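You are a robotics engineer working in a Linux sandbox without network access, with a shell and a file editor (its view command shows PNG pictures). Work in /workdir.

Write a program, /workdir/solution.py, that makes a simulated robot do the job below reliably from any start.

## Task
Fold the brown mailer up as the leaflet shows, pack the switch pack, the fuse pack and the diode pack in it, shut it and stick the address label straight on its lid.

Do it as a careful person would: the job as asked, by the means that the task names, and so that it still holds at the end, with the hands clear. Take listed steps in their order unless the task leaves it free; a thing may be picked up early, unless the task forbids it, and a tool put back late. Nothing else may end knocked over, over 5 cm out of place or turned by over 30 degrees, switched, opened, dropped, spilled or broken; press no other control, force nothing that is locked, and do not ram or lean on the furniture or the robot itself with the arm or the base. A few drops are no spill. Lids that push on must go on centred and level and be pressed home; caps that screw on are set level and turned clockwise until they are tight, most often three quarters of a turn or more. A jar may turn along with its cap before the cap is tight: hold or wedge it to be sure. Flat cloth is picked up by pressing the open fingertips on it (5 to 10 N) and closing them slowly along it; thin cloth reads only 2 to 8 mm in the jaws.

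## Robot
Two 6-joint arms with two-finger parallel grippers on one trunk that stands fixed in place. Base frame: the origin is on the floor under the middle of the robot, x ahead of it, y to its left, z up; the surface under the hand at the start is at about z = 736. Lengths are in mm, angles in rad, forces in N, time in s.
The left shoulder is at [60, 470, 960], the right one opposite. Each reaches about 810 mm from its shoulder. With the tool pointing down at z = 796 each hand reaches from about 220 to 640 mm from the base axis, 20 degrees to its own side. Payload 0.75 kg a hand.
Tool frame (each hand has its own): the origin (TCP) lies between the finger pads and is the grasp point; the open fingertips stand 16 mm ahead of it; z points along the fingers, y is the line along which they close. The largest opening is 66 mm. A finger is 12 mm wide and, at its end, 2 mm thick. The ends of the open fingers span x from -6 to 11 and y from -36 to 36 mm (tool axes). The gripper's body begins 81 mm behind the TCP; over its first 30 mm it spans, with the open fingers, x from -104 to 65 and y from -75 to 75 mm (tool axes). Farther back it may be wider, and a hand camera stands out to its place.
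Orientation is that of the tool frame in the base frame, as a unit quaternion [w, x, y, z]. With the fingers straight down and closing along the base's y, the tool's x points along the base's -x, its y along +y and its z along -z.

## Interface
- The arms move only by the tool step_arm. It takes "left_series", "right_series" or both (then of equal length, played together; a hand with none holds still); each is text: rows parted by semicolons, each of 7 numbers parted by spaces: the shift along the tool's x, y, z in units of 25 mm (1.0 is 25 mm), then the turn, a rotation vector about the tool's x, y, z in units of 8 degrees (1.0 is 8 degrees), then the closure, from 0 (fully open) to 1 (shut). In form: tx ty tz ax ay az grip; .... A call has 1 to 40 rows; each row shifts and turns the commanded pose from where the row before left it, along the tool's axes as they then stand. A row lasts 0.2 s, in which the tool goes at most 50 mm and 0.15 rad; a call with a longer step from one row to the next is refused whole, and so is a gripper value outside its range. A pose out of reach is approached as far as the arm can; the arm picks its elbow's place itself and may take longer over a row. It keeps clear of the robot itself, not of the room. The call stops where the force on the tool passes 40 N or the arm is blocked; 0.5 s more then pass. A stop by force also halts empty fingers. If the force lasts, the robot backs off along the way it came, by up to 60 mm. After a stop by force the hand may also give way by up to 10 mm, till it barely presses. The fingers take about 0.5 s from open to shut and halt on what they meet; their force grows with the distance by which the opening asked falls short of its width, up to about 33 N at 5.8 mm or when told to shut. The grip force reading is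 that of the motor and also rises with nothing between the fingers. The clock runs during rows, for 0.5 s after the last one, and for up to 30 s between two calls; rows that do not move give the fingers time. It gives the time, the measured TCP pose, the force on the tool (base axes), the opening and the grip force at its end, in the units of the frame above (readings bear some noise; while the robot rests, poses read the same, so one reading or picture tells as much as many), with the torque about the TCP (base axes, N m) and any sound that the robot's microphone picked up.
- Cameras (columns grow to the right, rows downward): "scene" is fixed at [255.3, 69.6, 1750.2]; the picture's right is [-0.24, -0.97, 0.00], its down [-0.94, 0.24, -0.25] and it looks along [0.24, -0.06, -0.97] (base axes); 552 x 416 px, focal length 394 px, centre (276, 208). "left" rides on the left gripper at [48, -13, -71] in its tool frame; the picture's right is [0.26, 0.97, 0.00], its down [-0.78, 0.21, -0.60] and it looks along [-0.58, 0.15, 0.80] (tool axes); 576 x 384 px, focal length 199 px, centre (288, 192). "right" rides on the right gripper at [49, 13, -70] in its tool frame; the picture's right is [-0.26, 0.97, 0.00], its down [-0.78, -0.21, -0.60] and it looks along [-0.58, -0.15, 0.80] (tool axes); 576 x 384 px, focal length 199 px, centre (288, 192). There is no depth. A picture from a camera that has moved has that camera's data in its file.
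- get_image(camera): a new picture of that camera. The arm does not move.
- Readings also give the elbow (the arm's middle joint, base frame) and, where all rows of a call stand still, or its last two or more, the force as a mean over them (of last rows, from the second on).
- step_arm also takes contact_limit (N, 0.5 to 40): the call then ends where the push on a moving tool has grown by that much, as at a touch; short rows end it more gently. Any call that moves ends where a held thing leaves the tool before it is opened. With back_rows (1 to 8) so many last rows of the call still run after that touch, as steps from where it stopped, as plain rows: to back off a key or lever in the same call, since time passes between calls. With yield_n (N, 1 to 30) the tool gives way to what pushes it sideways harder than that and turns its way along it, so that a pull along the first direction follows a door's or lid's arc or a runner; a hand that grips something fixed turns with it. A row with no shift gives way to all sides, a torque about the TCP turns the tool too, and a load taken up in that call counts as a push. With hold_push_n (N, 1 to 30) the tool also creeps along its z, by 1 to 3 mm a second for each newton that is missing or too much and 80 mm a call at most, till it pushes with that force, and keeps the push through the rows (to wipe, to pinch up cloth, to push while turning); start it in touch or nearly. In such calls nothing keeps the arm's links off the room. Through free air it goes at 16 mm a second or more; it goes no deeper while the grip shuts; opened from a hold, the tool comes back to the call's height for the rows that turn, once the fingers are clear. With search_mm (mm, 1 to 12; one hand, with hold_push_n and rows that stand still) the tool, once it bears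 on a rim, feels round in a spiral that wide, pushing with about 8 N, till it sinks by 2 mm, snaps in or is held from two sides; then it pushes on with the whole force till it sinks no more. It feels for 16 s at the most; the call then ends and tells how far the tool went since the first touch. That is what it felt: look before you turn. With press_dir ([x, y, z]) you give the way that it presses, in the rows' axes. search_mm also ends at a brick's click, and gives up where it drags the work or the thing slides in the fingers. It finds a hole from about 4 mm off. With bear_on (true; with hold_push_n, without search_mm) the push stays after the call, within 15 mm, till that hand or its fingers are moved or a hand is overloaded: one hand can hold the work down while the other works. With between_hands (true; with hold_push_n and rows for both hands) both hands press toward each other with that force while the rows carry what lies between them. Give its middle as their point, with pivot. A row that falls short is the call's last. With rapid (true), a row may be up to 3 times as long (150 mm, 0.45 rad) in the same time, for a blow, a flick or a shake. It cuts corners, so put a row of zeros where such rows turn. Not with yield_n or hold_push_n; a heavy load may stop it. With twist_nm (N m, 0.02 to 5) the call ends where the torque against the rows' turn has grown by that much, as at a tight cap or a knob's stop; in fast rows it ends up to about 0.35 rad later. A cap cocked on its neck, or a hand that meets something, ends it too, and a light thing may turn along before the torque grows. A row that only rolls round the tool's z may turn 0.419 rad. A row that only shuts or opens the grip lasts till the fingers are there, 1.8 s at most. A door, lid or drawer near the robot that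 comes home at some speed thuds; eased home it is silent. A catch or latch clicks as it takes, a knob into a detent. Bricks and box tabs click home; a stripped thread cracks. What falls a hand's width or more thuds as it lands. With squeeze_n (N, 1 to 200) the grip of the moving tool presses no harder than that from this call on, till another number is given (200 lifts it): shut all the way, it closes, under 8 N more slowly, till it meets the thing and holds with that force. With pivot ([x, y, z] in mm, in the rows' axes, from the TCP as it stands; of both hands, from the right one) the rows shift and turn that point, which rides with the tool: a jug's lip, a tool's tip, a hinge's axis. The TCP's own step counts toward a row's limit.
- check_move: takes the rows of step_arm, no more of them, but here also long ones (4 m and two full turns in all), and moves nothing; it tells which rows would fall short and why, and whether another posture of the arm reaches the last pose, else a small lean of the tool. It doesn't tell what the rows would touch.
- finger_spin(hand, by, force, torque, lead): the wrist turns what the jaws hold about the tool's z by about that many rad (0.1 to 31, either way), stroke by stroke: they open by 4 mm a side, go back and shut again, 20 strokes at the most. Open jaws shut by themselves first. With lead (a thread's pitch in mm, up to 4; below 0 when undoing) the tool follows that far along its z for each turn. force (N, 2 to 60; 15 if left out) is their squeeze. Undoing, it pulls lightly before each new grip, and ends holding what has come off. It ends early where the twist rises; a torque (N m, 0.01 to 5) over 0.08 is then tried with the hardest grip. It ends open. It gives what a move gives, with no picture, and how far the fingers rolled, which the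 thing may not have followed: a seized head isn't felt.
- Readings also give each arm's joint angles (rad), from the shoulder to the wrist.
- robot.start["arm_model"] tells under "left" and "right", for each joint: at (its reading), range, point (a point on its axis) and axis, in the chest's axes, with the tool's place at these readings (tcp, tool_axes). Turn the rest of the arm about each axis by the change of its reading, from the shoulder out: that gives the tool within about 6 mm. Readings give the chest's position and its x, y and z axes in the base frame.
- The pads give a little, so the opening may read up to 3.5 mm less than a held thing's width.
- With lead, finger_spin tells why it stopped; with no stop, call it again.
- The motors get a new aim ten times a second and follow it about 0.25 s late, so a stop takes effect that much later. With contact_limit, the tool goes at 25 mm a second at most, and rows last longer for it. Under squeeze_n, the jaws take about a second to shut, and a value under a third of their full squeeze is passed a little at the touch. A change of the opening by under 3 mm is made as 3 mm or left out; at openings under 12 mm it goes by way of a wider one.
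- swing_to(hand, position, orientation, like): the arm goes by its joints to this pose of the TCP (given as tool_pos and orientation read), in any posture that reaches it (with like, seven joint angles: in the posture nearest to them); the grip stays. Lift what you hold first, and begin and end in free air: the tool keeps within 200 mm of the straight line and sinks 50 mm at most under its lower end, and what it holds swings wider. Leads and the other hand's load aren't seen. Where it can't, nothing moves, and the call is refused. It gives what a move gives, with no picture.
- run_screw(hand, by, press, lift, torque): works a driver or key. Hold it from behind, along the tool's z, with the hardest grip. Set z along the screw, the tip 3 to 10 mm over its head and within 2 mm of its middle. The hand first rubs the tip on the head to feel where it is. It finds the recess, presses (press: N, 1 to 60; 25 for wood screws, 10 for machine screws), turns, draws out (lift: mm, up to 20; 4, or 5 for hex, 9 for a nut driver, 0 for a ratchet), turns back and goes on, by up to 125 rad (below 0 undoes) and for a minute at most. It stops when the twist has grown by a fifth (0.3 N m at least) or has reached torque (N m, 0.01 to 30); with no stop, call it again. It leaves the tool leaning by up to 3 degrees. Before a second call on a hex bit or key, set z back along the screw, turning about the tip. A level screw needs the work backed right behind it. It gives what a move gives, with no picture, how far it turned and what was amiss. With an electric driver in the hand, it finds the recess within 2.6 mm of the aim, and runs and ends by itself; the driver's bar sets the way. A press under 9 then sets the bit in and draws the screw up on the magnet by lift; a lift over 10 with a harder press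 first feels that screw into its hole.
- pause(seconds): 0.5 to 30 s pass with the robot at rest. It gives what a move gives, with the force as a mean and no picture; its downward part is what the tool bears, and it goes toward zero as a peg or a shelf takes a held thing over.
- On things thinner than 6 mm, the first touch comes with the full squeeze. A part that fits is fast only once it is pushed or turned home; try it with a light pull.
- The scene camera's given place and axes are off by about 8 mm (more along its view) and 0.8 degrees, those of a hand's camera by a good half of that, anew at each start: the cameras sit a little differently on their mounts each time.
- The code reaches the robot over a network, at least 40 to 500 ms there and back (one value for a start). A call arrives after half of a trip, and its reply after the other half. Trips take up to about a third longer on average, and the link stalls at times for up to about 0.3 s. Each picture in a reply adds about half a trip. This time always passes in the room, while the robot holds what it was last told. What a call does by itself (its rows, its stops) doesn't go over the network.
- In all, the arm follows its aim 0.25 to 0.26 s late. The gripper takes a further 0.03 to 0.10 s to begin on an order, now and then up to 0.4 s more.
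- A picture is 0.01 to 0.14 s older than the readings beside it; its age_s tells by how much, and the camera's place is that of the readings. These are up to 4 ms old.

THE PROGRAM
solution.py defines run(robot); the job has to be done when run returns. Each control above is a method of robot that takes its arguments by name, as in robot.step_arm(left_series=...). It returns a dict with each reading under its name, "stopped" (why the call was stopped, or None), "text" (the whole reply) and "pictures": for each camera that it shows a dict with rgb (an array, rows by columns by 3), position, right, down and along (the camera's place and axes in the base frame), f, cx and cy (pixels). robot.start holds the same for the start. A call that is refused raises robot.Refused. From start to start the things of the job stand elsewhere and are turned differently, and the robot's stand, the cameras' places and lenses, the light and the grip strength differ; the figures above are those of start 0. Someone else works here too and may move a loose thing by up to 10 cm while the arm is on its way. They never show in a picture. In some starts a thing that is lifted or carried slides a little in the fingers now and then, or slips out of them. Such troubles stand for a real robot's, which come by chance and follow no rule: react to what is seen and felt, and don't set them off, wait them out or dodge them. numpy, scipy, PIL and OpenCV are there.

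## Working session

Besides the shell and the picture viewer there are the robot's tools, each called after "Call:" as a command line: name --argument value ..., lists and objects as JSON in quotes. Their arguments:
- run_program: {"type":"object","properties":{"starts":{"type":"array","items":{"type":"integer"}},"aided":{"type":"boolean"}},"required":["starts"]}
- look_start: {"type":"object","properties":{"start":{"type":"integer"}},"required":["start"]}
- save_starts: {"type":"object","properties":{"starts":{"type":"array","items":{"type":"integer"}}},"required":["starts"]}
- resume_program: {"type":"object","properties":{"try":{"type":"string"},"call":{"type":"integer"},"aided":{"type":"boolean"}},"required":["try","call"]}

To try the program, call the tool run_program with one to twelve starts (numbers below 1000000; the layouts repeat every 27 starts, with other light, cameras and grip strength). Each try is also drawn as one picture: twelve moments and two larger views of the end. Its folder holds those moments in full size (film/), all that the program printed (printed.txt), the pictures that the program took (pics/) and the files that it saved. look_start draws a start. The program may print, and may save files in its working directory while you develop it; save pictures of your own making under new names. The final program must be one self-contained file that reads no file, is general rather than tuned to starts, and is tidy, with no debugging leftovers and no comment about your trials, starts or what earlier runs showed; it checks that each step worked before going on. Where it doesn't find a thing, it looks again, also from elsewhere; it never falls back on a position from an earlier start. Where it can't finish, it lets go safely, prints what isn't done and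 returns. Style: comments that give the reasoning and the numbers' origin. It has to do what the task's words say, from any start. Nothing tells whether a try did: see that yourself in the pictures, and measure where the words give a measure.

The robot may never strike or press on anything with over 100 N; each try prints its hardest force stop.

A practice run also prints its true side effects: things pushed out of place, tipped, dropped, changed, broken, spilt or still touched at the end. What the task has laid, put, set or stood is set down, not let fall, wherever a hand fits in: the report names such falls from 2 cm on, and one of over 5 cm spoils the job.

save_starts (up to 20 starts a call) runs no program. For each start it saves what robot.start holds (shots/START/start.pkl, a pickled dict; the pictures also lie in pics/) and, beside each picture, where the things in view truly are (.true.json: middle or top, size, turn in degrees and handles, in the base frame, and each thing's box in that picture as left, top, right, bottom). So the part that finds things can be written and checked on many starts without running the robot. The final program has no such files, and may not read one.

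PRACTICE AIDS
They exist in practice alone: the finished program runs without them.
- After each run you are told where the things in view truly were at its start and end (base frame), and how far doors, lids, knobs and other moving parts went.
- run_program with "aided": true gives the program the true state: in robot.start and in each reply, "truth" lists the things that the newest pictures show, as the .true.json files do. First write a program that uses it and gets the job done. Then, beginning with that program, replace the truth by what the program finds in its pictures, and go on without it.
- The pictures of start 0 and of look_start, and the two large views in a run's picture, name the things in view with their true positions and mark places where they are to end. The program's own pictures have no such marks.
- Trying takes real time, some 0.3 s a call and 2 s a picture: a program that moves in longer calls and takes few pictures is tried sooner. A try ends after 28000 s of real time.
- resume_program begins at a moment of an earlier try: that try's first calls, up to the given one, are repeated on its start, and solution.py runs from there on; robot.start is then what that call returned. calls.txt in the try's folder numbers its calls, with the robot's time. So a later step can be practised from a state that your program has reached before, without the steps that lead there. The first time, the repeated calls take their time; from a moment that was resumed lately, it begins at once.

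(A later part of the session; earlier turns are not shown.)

View /workdir/runs/086_start8/film.png

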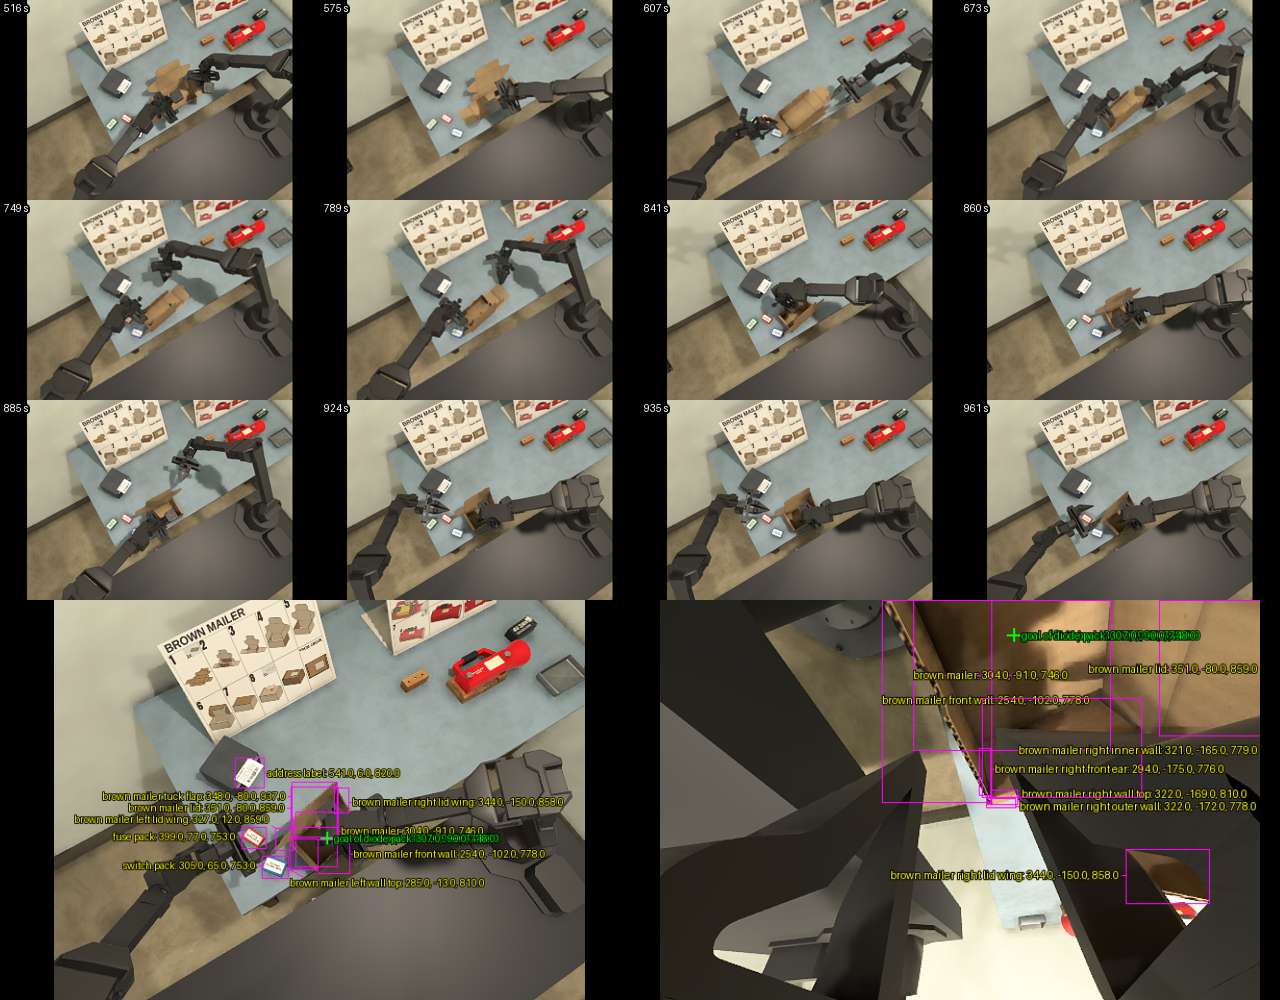

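```bash
cd /workdir && cat dev/tr3.py; cat > dev/tr4.py <<'EOF'
"""tr4.py run first last : both fingertips in the TRUE mailer frame (yaw only), forces, widths, changed angles"""
import sys,pickle; sys.path.insert(0,'/workdir'); from solution import *
h=open(f'/workdir/runs/{sys.argv[1]}/log.pkl','rb'); a,b=map(int,sys.argv[2:4]); old={}
while True:
    try: e=pickle.load(h)
    except EOFError: break
    if not a<=e['n']<=b or e['call']=='get_image': continue
    m,A=e['true']; P=e['mailer'][0]; T=lying(*m['centre'][:2],P[2,3],m['yaw']); o=[]
    for n in ('left','right'):
        sent,q,sense,push,zero,trim,foot,mount=e['cmd'][n]
        rep=pose_of(Rotation.from_quat(np.roll(e[n+'_orientation'],-1)).as_matrix(),e[n+'_tool_pos'])
        tool=foot@forward(SHOULDER[n],backward(SHOULDER[n],rep)+zero); want=foot@forward(SHOULDER[n],q)
        I=lambda v:','.join('%d'%round(x) for x in v)
        if norm(apply(inverse(P)@tool,TIP))<300: o.append(f"{n[0]} {I(apply(inverse(P)@tool,TIP))} e{I(rotate(inverse(P),apply(tool,TIP)-apply(want,TIP)))} f{I(rotate(inverse(P),e[n+'_wrist_force']))} w{e[n+'_gripper_width']:.0f}")
    D=inverse(P)@T
    print(e['n'],f"M{I(D[:2,3])},{m['centre'][2]-P[2,3]:.0f}/{yaw_of(D):.0f}/{m['tilt']:.0f}",*o,*[f'{SHORT[k]}{v:.0f}' for k,v in A.items() if old and abs(v-old[k])>1.5]); old=A
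EOF
python3 dev/tr4.py 086_start8 460 480;python3 dev/tr4.py 086_start8 495 512
```

```text
"""tr3.py run first last l|r panel: nearest hand ball to a panel at true angles"""
import sys,pickle; sys.path.insert(0,'/workdir'); from lib import *
f=open(f'/workdir/runs/{sys.argv[1]}/log.pkl','rb'); a,b=map(int,sys.argv[2:4]); arm={'l':'left','r':'right'}[sys.argv[4]]; name=sys.argv[5]
np.set_printoptions(suppress=True,precision=0,linewidth=200)
while True:
    try: e=pickle.load(f)
    except EOFError: break
    if a<=e['n']<=b and 'time' in e and arm+'_tool_pos' in e:
        sent,q,sense,push,zero,trim,foot,mount=e['cmd'][arm]; S=SHOULDER[arm]
        rep=pose_of(Rotation.from_quat(np.roll(e[arm+'_orientation'],-1)).as_matrix(),e[arm+'_tool_pos']); qm=backward(S,rep)+zero
        t,A=e['true']; m=Mailer(angles={**e['mailer'][1],**A}); T=inverse(e['mailer'][0])@foot@forward(S,qm); h=hand_balls(e[arm+'_gripper_width']); B=moved_balls(T,h)
        g=m.distance(B[:,:3],[name])-h[:,3]; i=g.argmin()
        print(e['n'],'%.0f'%A[name],'tip',apply(T,TIP),'ball',h[i],'at',B[i,:3],'gap %.0f'%g[i],rotate(inverse(e['mailer'][0]),e[arm+'_wrist_force']))
460 M0,1,1/0/0 l -31,-53,41 e-3,-1,-3 f-14,-7,3 w32 r 136,79,135 e0,-1,0 f1,-12,4 w4
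461 M0,1,1/0/0 l -31,-53,41 e-3,-1,-3 f-15,-5,3 w32 r 136,79,135 e0,-1,0 f1,-12,4 w4
462 M0,1,1/0/0 l -26,-52,48 e2,0,4 f1,1,-5 w32 r 136,79,135 e0,-1,0 f1,-12,3 w4
463 M0,1,1/0/0 l -28,-53,42 e0,-1,-2 f-14,-4,4 w32 r 136,79,135 e0,-1,0 f2,-12,4 w4
464 M0,1,1/0/0 l -26,-51,48 e2,1,4 f5,3,-6 w32 r 136,79,135 e0,-1,0 f1,-12,3 w4
465 M0,1,1/0/0 l -27,-51,44 e1,1,0 f-5,-2,3 w32 r 136,79,135 e0,-1,0 f1,-12,5 w4
466 M0,1,2/0/1 l -28,-53,43 e0,0,-1 f18,8,7 w2 r 136,79,135 e0,-1,0 f2,-13,5 w4
467 M0,1,2/0/1 l -28,-53,43 e0,0,-1 f17,9,7 w2 r 136,79,135 e0,-1,0 f2,-13,4 w4
468 M-1,1,3/0/2 l -28,-53,43 e0,-1,0 f4,2,9 w2 r 136,79,135 e0,-1,0 f1,-12,5 w4
471 M1,3,3/-0/2 l -27,-51,43 e0,-1,0 f3,2,9 w2 r 134,77,134 e-1,-1,-1 f-1,10,-5 w4
472 M1,3,3/-0/2 l -27,-51,43 e0,-1,0 f5,3,8 w2 r 116,63,122 e4,3,4 f0,4,4 w4
473 M1,3,3/-0/2 l -27,-51,43 e-1,-1,0 f3,2,9 w2 r 112,59,119 e0,0,1 f1,4,4 w4
474 M1,3,3/-0/2 l -27,-51,43 e-1,-1,0 f4,2,9 w2 r 105,55,119 e-1,0,3 f-1,13,-7 w4
475 M1,2,5/-0/4 l -27,-52,43 e-1,-2,0 f3,3,10 w2 r 90,46,121 e-22,-4,-12 f0,14,-6 w34 F91 lid7 Rw13
476 M1,2,5/-0/4 l -27,-52,43 e-1,-2,0 f4,3,10 w2 r 70,40,117 e-42,-10,-16 f10,-10,6 w47 lid9 Rw52
477 M-2,4,5/2/4 l -28,-51,43 e-2,-1,0 f3,2,10 w2 r 53,41,118 e-60,-9,-14 f1,10,-9 w36 lid2 Rw125
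478 M-2,4,3/2/2 l -28,-51,43 e-2,-1,0 f4,3,11 w2 r 42,47,119 e-70,-3,-14 f0,9,-9 w17 lid-2 Rw154
479 M-3,5,4/2/3 l -28,-51,43 e-2,-1,0 f3,2,10 w2 r 40,52,120 e-72,2,-13 f1,9,-5 w7 Rw172
480 M-3,5,4/2/3 l -28,-51,43 e-2,-1,0 f3,2,10 w2 r 40,52,120 e-72,2,-13 f1,8,-5 w7
495 M0,0,1/-1/0 l -135,78,144 e0,0,2 f-4,-7,3 w1 r 27,-52,45 e-1,0,1 f-3,2,4 w33
496 M0,0,1/-1/0 l -135,78,144 e0,0,2 f-4,-6,4 w1 r 28,-52,44 e0,0,0 f-4,2,4 w33
497 M0,0,2/-1/1 l -135,78,144 e0,0,2 f-4,-7,4 w1 r 28,-52,43 e0,0,-1 f-10,6,7 w2
498 M0,0,2/-1/1 l -135,78,144 e0,0,2 f-5,-7,3 w1 r 28,-53,43 e0,0,-1 f-10,7,7 w2
499 M0,0,2/-1/1 l -135,78,144 e0,0,2 f-4,-6,3 w1 r 28,-53,43 e0,0,0 f-2,3,12 w2
502 M0,1,2/-0/1 l -135,78,139 e-1,-1,-2 f-11,-16,3 w1 r 27,-51,43 e0,0,0 f-3,2,10 w2
503 M0,1,2/-0/1 l -117,64,122 e-4,3,3 f1,3,4 w1 r 27,-51,43 e0,0,0 f-3,3,11 w2
504 M0,1,2/-0/1 l -113,61,119 e0,-1,0 f3,5,4 w1 r 27,-51,43 e0,0,0 f-3,3,11 w2
505 M0,1,2/-0/1 l -107,56,117 e0,0,0 f2,4,3 w1 r 27,-51,43 e0,0,0 f-2,3,9 w2
506 M0,1,4/-0/3 l -93,47,117 e17,-4,-27 f-14,-10,6 w33 r 27,-51,43 e0,-1,0 f-1,2,11 w2 F91 lid8 Lw11
507 M0,1,5/1/4 l -73,48,118 e36,-3,-26 f-16,-7,6 w46 r 27,-52,43 e-1,-2,0 f-1,0,11 w2 lid11 Lw19
508 M-2,-1,5/2/4 l -55,50,124 e54,-1,-20 f8,15,-5 w36 r 27,-53,43 e-1,-3,0 f-2,0,13 w2 Lw6
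509 M-2,-1,5/2/4 l -45,54,123 e64,3,-21 f8,13,-7 w16 r 27,-53,43 e-1,-3,0 f-1,1,11 w2 lid8 Lw16
510 M-2,-1,5/2/4 l -41,54,124 e68,3,-21 f7,9,-8 w0 r 27,-53,43 e-1,-3,0 f-3,1,10 w2 lid5 Lw11
511 M-2,-1,5/2/4 l -41,54,124 e68,3,-21 f7,9,-8 w0 r 27,-53,43 e-1,-3,0 f-2,1,10 w2
512 M-5,-2,6/4/5 l -45,58,125 e64,7,-19 f11,13,-9 w35 r 27,-55,43 e-1,-5,0 f-4,-1,12 w2 lid9 Lw18
```

```bash
cd /workdir && cat > /tmp/e.py <<'EOF'
import sys,re; sys.path.insert(0,'/workdir/dev')
from ed import sub
s=open('src/55_strokes.py').read()
a,b=s.index('def doubling'),s.index('def shutting')
s=s[:a]+'''def doubling(shape, name, ways, goals, dwell):
    """Fold a flap over toward its parent, from the side of the fold: one finger pushes it round through these goals,
    the other stays just behind the parent.  follow is how far the hand turns."""
    base = PANELS[name].parent

    def keys_for(shape, ways):
        def key(bent):
            left = goals[-1][name] - bent.angles[name]
            frame = bent.frame[base] @ turn(hinge_axis(name), -np.clip(0.6 * left - 6, 0, ways.follow))
            axes, across = frame @ ways.axes, frame[:, :3, 2]
            height = apply(inverse(bent.frame[base]) @ bent.frame[name], ways.spot[0])[2]
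            gap = np.clip(height / (across[0] @ bent.frame[base][:3, 2]), 0, OPEN)
            return Key(under_edge(bent, name, ways, axes, axes[:, :3, 2] - FINGER_TAPER * across, gap), gap, bent, (name, base), 30)

        arc = [key(bent) for bent in on_the_way(shape, goals, 24)]
        near = backed_off(arc[0], 8, 0)
        off = backed_off(arc[-1], 4, 0)._replace(gap=40.0, wait=0.4)
        return [backed_off(near), near, *arc[:-1], arc[-1]._replace(wait=dwell), off,
                backed_off(off, 25, 0)._replace(gap=OPEN, speed=40), backed_off(off, 70, 0)._replace(gap=OPEN, speed=60)]

    return Stroke(shape, ways, keys_for)


'''+s[b:]
open('src/55_strokes.py','w').write(s)
sub('70',"spots_on(name, 34, [SIDES[side] * -8])","spots_on(name, 40, [SIDES[side] * -6])")
sub('70',"    return Task([doubling(shape, name, ways, 2.0),","""    # Until the finger pushes along the lid, that gives way, and the box tips a little; 20 degrees stand for both.
    goals = {name: shape.angles[name] + 14, 'lid': 20}, {name: 100, 'lid': 14}, {name: 160, 'lid': shape.angles['lid']}
    return Task([doubling(shape, name, ways, goals, 3.0),""")
sub('55',"        off = backed_off(arc[-1], 4, 0)._replace(gap=40.0, wait=0.4)\n","        # The finger that pushed gives way to the flap; the other stays.\n        off = arc[-1]._replace(tool=arc[-1].tool @ shift(np.outer(ways.finger, Y) * (OPEN - arc[-1].gap) / 3 - 8 * Z), gap=OPEN)\n")
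sub('55',""" off,
                backed_off(off, 25, 0)._replace(gap=OPEN, speed=40), backed_off(off, 70, 0)._replace(gap=OPEN, speed=60)]""",""" off, backed_off(off, 65, 0)._replace(speed=50)]""")
EOF
python3 /tmp/e.py; N=24 ./go.sh x_lid 086_start8/state_488
```

```text
488 915s step 1 [7, 24]
489 923s engage L@[-112,169,0] az160 el0 r90 f40 R@[28,-94,2] az-102 el0 r90 f0
499 949s step 2 [24]
504 969s tow R@[-28,-94,2] az-78 el0 r270 f0(420.0,-140.0)/-140.0
505 973s engage R@[30,250,2] az90 el0 r90 f0
514 994s step 3 [49, 175]
515 1000s engage R@[30,214,0] az70 el0 r90 f0 L@[-80,-30,66] az-120 el43 r270 f0
525 1025s DONE
```

Call:
resume_program --try "086_start8" --call 488 --aided true

```text
start 8: the program crashed; ended at 1061 s after 90 calls; force stops 0; side effects: none; picture: runs/087_start8/film.png
truly, at the start (base frame, mm): brown mailer middle [460.0, -242.0, 746.0], turned 3.0 degrees; switch pack middle [305.0, 65.0, 753.0], turned 39.0 degrees; brown mailer inside top [460.0, -238.0, 748.0], turned 3.0 degrees; fuse pack middle [399.0, 77.0, 753.0], turned 27.0 degrees; diode pack middle [413.0, 158.0, 753.0], turned 112.0 degrees; address label middle [541.0, 6.0, 820.0], turned -60.0 degrees; brown mailer left outer wall middle [346.0, -249.0, 746.0], turned to -0.0 degrees (shut 90.0, open 0.0); brown mailer left wall top middle [311.0, -251.0, 746.0], turned to -0.0 degrees (shut 90.0, open 0.0); brown mailer left back ear middle [353.0, -167.0, 746.0], turned to 0.0 degrees (shut 90.0, open 0.0); brown mailer tuck flap middle [446.0, -1.0, 746.0], turned to -0.0 degrees (shut 90.0, open 0.0); brown mailer left inner wall middle [277.0, -253.0, 746.0], turned to -0.0 degrees (shut 90.0, open 0.0); brown mailer left front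 ear middle [363.0, -330.0, 746.0], turned to -0.0 degrees (shut 90.0, open 0.0); brown mailer back wall middle [456.0, -159.0, 746.0], turned to -0.0 degrees (shut 90.0, open 0.0); brown mailer left lid wing middle [356.0, -84.0, 746.0], turned to 0.0 degrees (shut 90.0, open 0.0); brown mailer front wall middle [465.0, -325.0, 746.0], turned to 0.0 degrees (shut 90.0, open 0.0); brown mailer lid middle [451.0, -78.0, 746.0], turned to -0.0 degrees (shut 90.0, open 0.0)
truly, at the end (base frame, mm): brown mailer middle [367.0, -212.0, 746.0], turned -142.0 degrees; switch pack middle [305.0, 65.0, 753.0], turned 39.0 degrees; fuse pack middle [399.0, 77.0, 753.0], turned 27.0 degrees; address label middle [541.0, 6.0, 820.0], turned -60.0 degrees; brown mailer left wall top middle [430.0, -163.0, 809.0], turned to 90.3 degrees (shut 90.0, open 0.0); brown mailer right wall top middle [303.0, -261.0, 810.0], turned to 88.2 degrees (shut 90.0, open 0.0); brown mailer left lid wing middle [424.0, -170.0, 784.0], turned to 93.6 degrees (shut 90.0, open 0.0); brown mailer left outer wall middle [433.0, -161.0, 778.0], turned to 89.6 degrees (shut 90.0, open 0.0); brown mailer left inner wall middle [427.0, -165.0, 779.0], turned to 89.0 degrees (shut 90.0, open 0.0); brown mailer lid middle [367.0, -212.0, 807.0], turned to 91.4 degrees (shut 90.0, open 0.0); brown mailer right front ear middle [286.0, -237.0, 777.0], turned to 89.4 degrees (shut 90.0, open 0.0); brown mailer right lid wing middle [315.0, -254.0, 785.0], turned to 102.1 degrees (shut 90.0, open 0.0); brown mailer front wall middle [335.0, -170.0, 778.0], turned to 89.2 degrees (shut 90.0, open 0.0); brown mailer tuck flap middle [337.0, -173.0, 777.0], turned to 88.1 degrees (shut 90.0, open 0.0); brown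 mailer right outer wall middle [301.0, -263.0, 778.0], turned to 89.6 degrees (shut 90.0, open 0.0); brown mailer back wall middle [398.0, -252.0, 778.0], turned to 91.2 degrees (shut 90.0, open 0.0)
truly, parts that move: brown mailer left outer wall turns from 90 (shut) to 0 (open) degrees: -0 at the start, -0 to 89.6 on the way, 89.6 at the end; brown mailer left wall top turns from 90 (shut) to 0 (open) degrees: -0 at the start, -0 to 90.3 on the way, 90.3 at the end; brown mailer left back ear turns from 90 (shut) to 0 (open) degrees: 0 at the start, 0 to 0 on the way, 0 at the end; brown mailer tuck flap turns from 90 (shut) to 0 (open) degrees: -0 at the start, -0.1 to 115.2 on the way, 88.1 at the end; brown mailer left inner wall turns from 90 (shut) to 0 (open) degrees: -0 at the start, -0 to 96.3 on the way, 89 at the end; brown mailer left front ear turns from 90 (shut) to 0 (open) degrees: -0 at the start, -0 to 89.5 on the way, 89.5 at the end; brown mailer back wall turns from 90 (shut) to 0 (open) degrees: -0 at the start, -0 to 91.2 on the way, 91.2 at the end; brown mailer left lid wing turns from 90 (shut) to 0 (open) degrees: 0 at the start, -1.3 to 160.3 on the way, 93.6 at the end
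test
```

```bash
cd /workdir && W=400 ./l.sh | sed 's/ F[0-9]* B.*Li[0-9]*//'
```

```text
== 087_start8
492 924s look M[317,-95,746]/-88/0
492 924s engage L@[-112,169,0] az160 el0 r90 f40 R@[28,-94,2] az-102 el0 r90 f0
516 961s perform Lw14 T3|lid6 Lw49 T3|Lw86 T3|lid1 Lw124 T2|Lw160|Lw94
519 961s look M[316,-95,746]/-88/0 Lw94
528 987s look M[359,-200,746]/-140/0 Lw94
531 992s engage R@[-30,250,2] az90 el0 r90 f0
545 1016s perform lid11 tuck14|lid15 tuck35 T2|tuck63 T2|tuck81 T2|lid11 tuck73 T4|tuck50 T4|lid3 tuck44
547 1016s look M[371,-214,746]/-139/0 Lw94
551 1024s look M[371,-214,746]/-139/0 Lw94
551 1024s engage R@[30,214,0] az70 el0 r90 f0 L@[-80,-30,66] az-120 el43 r270 f0
575 1060s perform Lt89 Li91|lid11 tuck77|lid18 tuck115|lid38|lid55|lid64 tuck106|lid74 tuck102|lid92 tuck88
578 1060s look M[367,-212,746]/-142/0 Lw94
578 1060s DONE
states 492 519 531 547 551 578
```

```bash
cd /workdir
ls -t v | head -50 | tr '\n' ' '; python3 - <<'EOF'
import json,glob
for t in json.load(open(glob.glob('/workdir/shots/8/pics/*scene*.true.json')[0])):
    if 'label' in t['name'] or 'inside' in t['name'] or 'fuse' in t['name'] or 'mailer' not in t['name']: print(t)
EOF
```

```text
  File "<stdin>", line 3, in <module>
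TypeError: string indices must be integers, not 'str'
```

```bash
cd /workdir && cat tru.py; python3 - <<'EOF'
import json,glob
d=json.load(open(glob.glob('/workdir/shots/8/pics/*scene*.true.json')[0]))
for k,v in d.items():
    if not isinstance(v,list): print(k,v); continue
    for t in v:
        if 'label' in t['name'] or 'inside' in t['name'] or 'fuse' in t['name']: print(t)
from PIL import Image; print(Image.open('/workdir/v/leaf.png').size)
EOF
```

```text
import json,pickle,numpy as np
def truth(s):
    T={}
    for c in ['scene','right','left']:
        for t in json.load(open(f'shots/{s}/pics/000_{c}.true.json'))['things']:
            T[t['name']]=t
    return T
if __name__=='__main__':
    names={}
    for s in range(27):
        T=truth(s); st=pickle.load(open(f'shots/{s}/start.pkl','rb'))
        f=lambda n: (f"{T[n]['centre'][0]:.0f},{T[n]['centre'][1]:.0f},{T[n]['centre'][2]:.0f}/{T[n]['yaw']:.0f}" if n in T else '-')
        print(s,f('brown mailer'),T['brown mailer']['size'],'|',f('switch pack'),f('fuse pack'),f('diode pack'),'|',f('address label'),st['pictures']['scene']['position'].round(),st['pictures']['scene']['f'])
        m=T['brown mailer']; a=np.radians(m['yaw']); R=np.array([[np.cos(a),np.sin(a),0],[-np.sin(a),np.cos(a),0],[0,0,1]]); c=np.array(m['centre'])
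        for n,t in T.items():
            if 'pivot' in t:
                names.setdefault(n,[]).append(np.r_[R@(t['centre']-c),R@(t['pivot']-c),R@t['axis'],R@(t['handles'][0]-c) if 'handles' in t else [0,0,0],t['shut_open'],t['now']])
            else: names.setdefault(n,[]).append(np.r_[t['size']])
    np.set_printoptions(suppress=True,linewidth=200)
    for n,v in names.items(): print(n,len(v),np.mean(v,0).round(1),np.std(v,0).max().round(1))
time_s 0.0
{'name': 'brown mailer inside', 'top': [460.0, -238.0, 748.0], 'size': [122.0, 76.0], 'yaw': 3.0}
{'name': 'fuse pack', 'centre': [399.0, 77.0, 753.0], 'size': [52.0, 32.0, 16.0], 'yaw': 27.0, 'tilt': 0, 'foot_top_z': [745.0, 761.0], 'box': [195, 238, 220, 258]}
{'name': 'address label', 'centre': [541.0, 6.0, 820.0], 'size': [70.0, 46.0, 0.0], 'yaw': -60.0, 'tilt': 0, 'foot_top_z': [820.0, 821.0], 'box': [188, 164, 218, 195]}
(1680, 1080)
```

View /workdir/v/leaf.png

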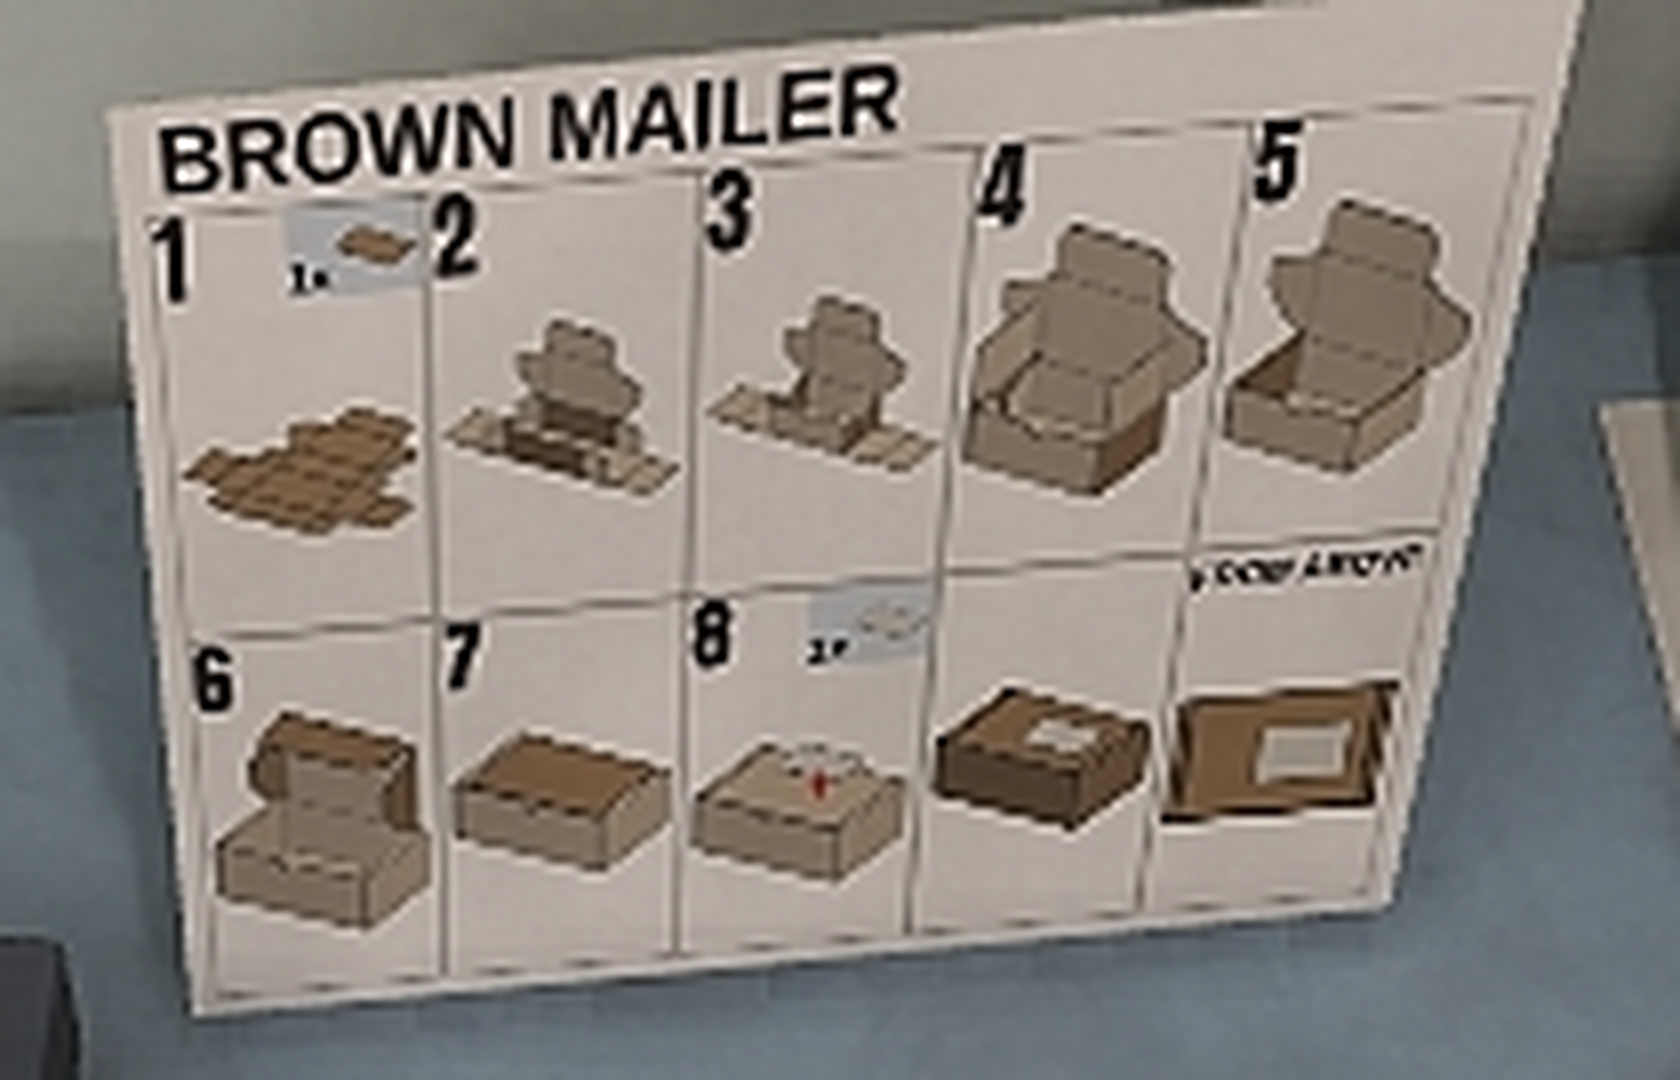

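```bash
cd /workdir && python3 -c "
from PIL import Image
Image.open('runs/087_start8/film.png').crop((0,600,1280,1000)).save('v/s.png')"
```

```text
(no output)
```

View /workdir/v/s.png

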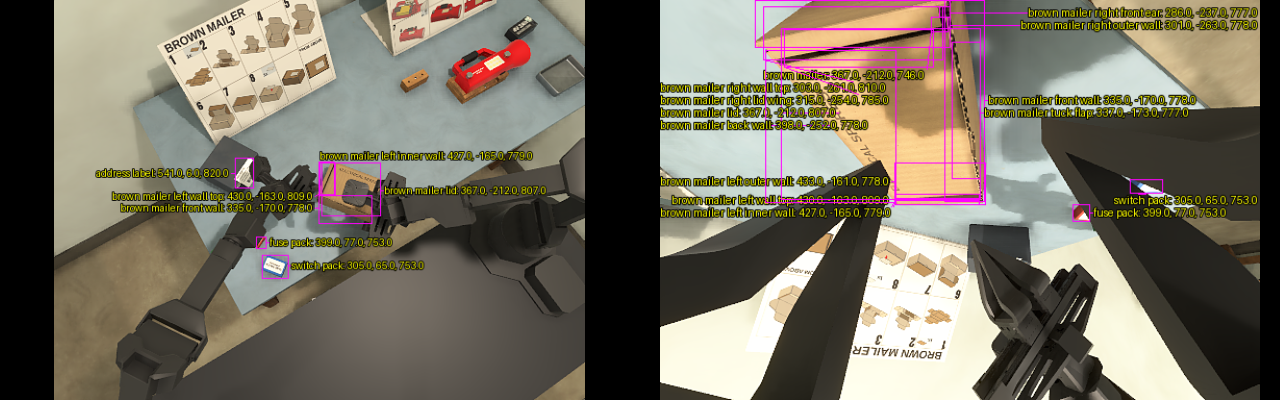

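```bash
cd /workdir && cat > dev/x_see.py <<'EOF'
def main(robot):
    b=begin(robot,Handler); rig=b.rig; L,R=rig.arms
    b.park(); rig.pause(30); rig.pause(30); b.look()
    for arm,t,d,el in ((R,apply(b.mailer.pose,[0,0,66]),(140,160),(70,88)),(L,b.label[:3,3],(120,140),(60,88)),(L,b.label[:3,3],(120,140),(8,25)),(R,b.label[:3,3],(120,140),(5,20))):
        q=b.viewpoints(arm,t,d,25,el); log(len(q))
        if len(q):
            b.travel({rig.other(arm):(PARKED,OPEN),arm:(q[norm(q-arm.q).argmin()],OPEN)})
            if 'MOCK' not in globals(): rig.view(arm)
    b.park(); b.look(); log(SPY.angles()['lid'],ps(b.label)); save(b,'')
EOF
N=8 ./go.sh x_see 087_start8/state_578
```

```text
579 1065s 1357
580 1069s 46
581 1074s 15
582 1077s 0
583 1083s 91.4 (542.0,7.0)/-60.0
```

Call:
resume_program --try "087_start8" --call 578 --aided true

```text
start 8: the program crashed; ended at 1148 s after 12 calls; force stops 0; side effects: none; picture: runs/088_start8/film.png
truly, at the start (base frame, mm): brown mailer middle [460.0, -242.0, 746.0], turned 3.0 degrees; switch pack middle [305.0, 65.0, 753.0], turned 39.0 degrees; brown mailer inside top [460.0, -238.0, 748.0], turned 3.0 degrees; fuse pack middle [399.0, 77.0, 753.0], turned 27.0 degrees; diode pack middle [413.0, 158.0, 753.0], turned 112.0 degrees; address label middle [541.0, 6.0, 820.0], turned -60.0 degrees; brown mailer left outer wall middle [346.0, -249.0, 746.0], turned to -0.0 degrees (shut 90.0, open 0.0); brown mailer left wall top middle [311.0, -251.0, 746.0], turned to -0.0 degrees (shut 90.0, open 0.0); brown mailer left back ear middle [353.0, -167.0, 746.0], turned to 0.0 degrees (shut 90.0, open 0.0); brown mailer tuck flap middle [446.0, -1.0, 746.0], turned to -0.0 degrees (shut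 90.0, open 0.0); brown mailer left inner wall middle [277.0, -253.0, 746.0], turned to -0.0 degrees (shut 90.0, open 0.0); brown mailer left front ear middle [363.0, -330.0, 746.0], turned to -0.0 degrees (shut 90.0, open 0.0); brown mailer back wall middle [456.0, -159.0, 746.0], turned to -0.0 degrees (shut 90.0, open 0.0); brown mailer left lid wing middle [356.0, -84.0, 746.0], turned to 0.0 degrees (shut 90.0, open 0.0); brown mailer front wall middle [465.0, -325.0, 746.0], turned to 0.0 degrees (shut 90.0, open 0.0); brown mailer lid middle [451.0, -78.0, 746.0], turned to -0.0 degrees (shut 90.0, open 0.0)
truly, at the end (base frame, mm): switch pack middle [305.0, 65.0, 753.0], turned 39.0 degrees; fuse pack middle [399.0, 77.0, 753.0], turned 27.0 degrees; diode pack middle [413.0, 158.0, 753.0], turned 112.0 degrees; address label middle [541.0, 6.0, 820.0], turned -60.0 degrees; brown mailer right wall top middle [303.0, -261.0, 810.0], turned to 88.2 degrees (shut 90.0, open 0.0); brown mailer right lid wing middle [315.0, -254.0, 785.0], turned to 102.1 degrees (shut 90.0, open 0.0); brown mailer right outer wall middle [301.0, -263.0, 778.0], turned to 89.6 degrees (shut 90.0, open 0.0); brown mailer right inner wall middle [306.0, -258.0, 779.0], turned to 91.1 degrees (shut 90.0, open 0.0); thumb screw middle [493.0, -678.0, 803.0], turned -89.0 degrees; brown mailer back wall middle [398.0, -252.0, 778.0], turned to 91.2 degrees (shut 90.0, open 0.0); brown mailer lid middle [367.0, -212.0, 807.0], turned to 91.4 degrees (shut 90.0, open 0.0); brown mailer left wall top middle [430.0, -163.0, 809.0], turned to 90.3 degrees (shut 90.0, open 0.0); brown mailer front wall middle [335.0, -170.0, 778.0], turned to 89.2 degrees (shut 90.0, open 0.0); brown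 mailer left inner wall middle [427.0, -165.0, 779.0], turned to 89.0 degrees (shut 90.0, open 0.0); case cover middle [510.0, -779.0, 804.0], turned -89.0 degrees; grip clip middle [556.0, -742.0, 788.0], turned -89.0 degrees
truly, parts that move: brown mailer left outer wall turns from 90 (shut) to 0 (open) degrees: -0 at the start, -0 to 89.6 on the way, 89.6 at the end; brown mailer left wall top turns from 90 (shut) to 0 (open) degrees: -0 at the start, -0 to 90.3 on the way, 90.3 at the end; brown mailer left back ear turns from 90 (shut) to 0 (open) degrees: 0 at the start, 0 to 0 on the way, 0 at the end; brown mailer tuck flap turns from 90 (shut) to 0 (open) degrees: -0 at the start, -0.1 to 115.2 on the way, 88.1 at the end; brown mailer left inner wall turns from 90 (shut) to 0 (open) degrees: -0 at the start, -0 to 96.3 on the way, 89 at the end; brown mailer left front ear turns from 90 (shut) to 0 (open) degrees: -0 at the start, -0 to 89.5 on the way, 89.4 at the end; brown mailer back wall turns from 90 (shut) to 0 (open) degrees: -0 at the start, -0 to 91.2 on the way, 91.2 at the end; brown mailer left lid wing turns from 90 (shut) to 0 (open) degrees: 0 at the start, -1.3 to 160.3 on the way, 93.6 at the end
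test
```

```bash
cd /workdir && cat runs/088_start8/log.txt | cut -c1-200; python3 dev/sheet.py 3 1.0 $(ls runs/088_start8/pics/*{right,left}.png | sort | tail -3)
```

```text
582 1128s look (365.6,-210.6)/-142.0 M[367,-212,746]/-142/0 F89 B91 lid91 tuck88 RBe90 RFe89 Ro90 Rt88 Ri91 Rw102 LBe90 LFe90 Lo90 Lt90 Li89 Lw94
582 1128s 1358
584 1132s 46
586 1137s 15
588 1141s 0
590 1147s 91.4 (542.0,7.0)/-60.0
590 1147s SAVED 
```

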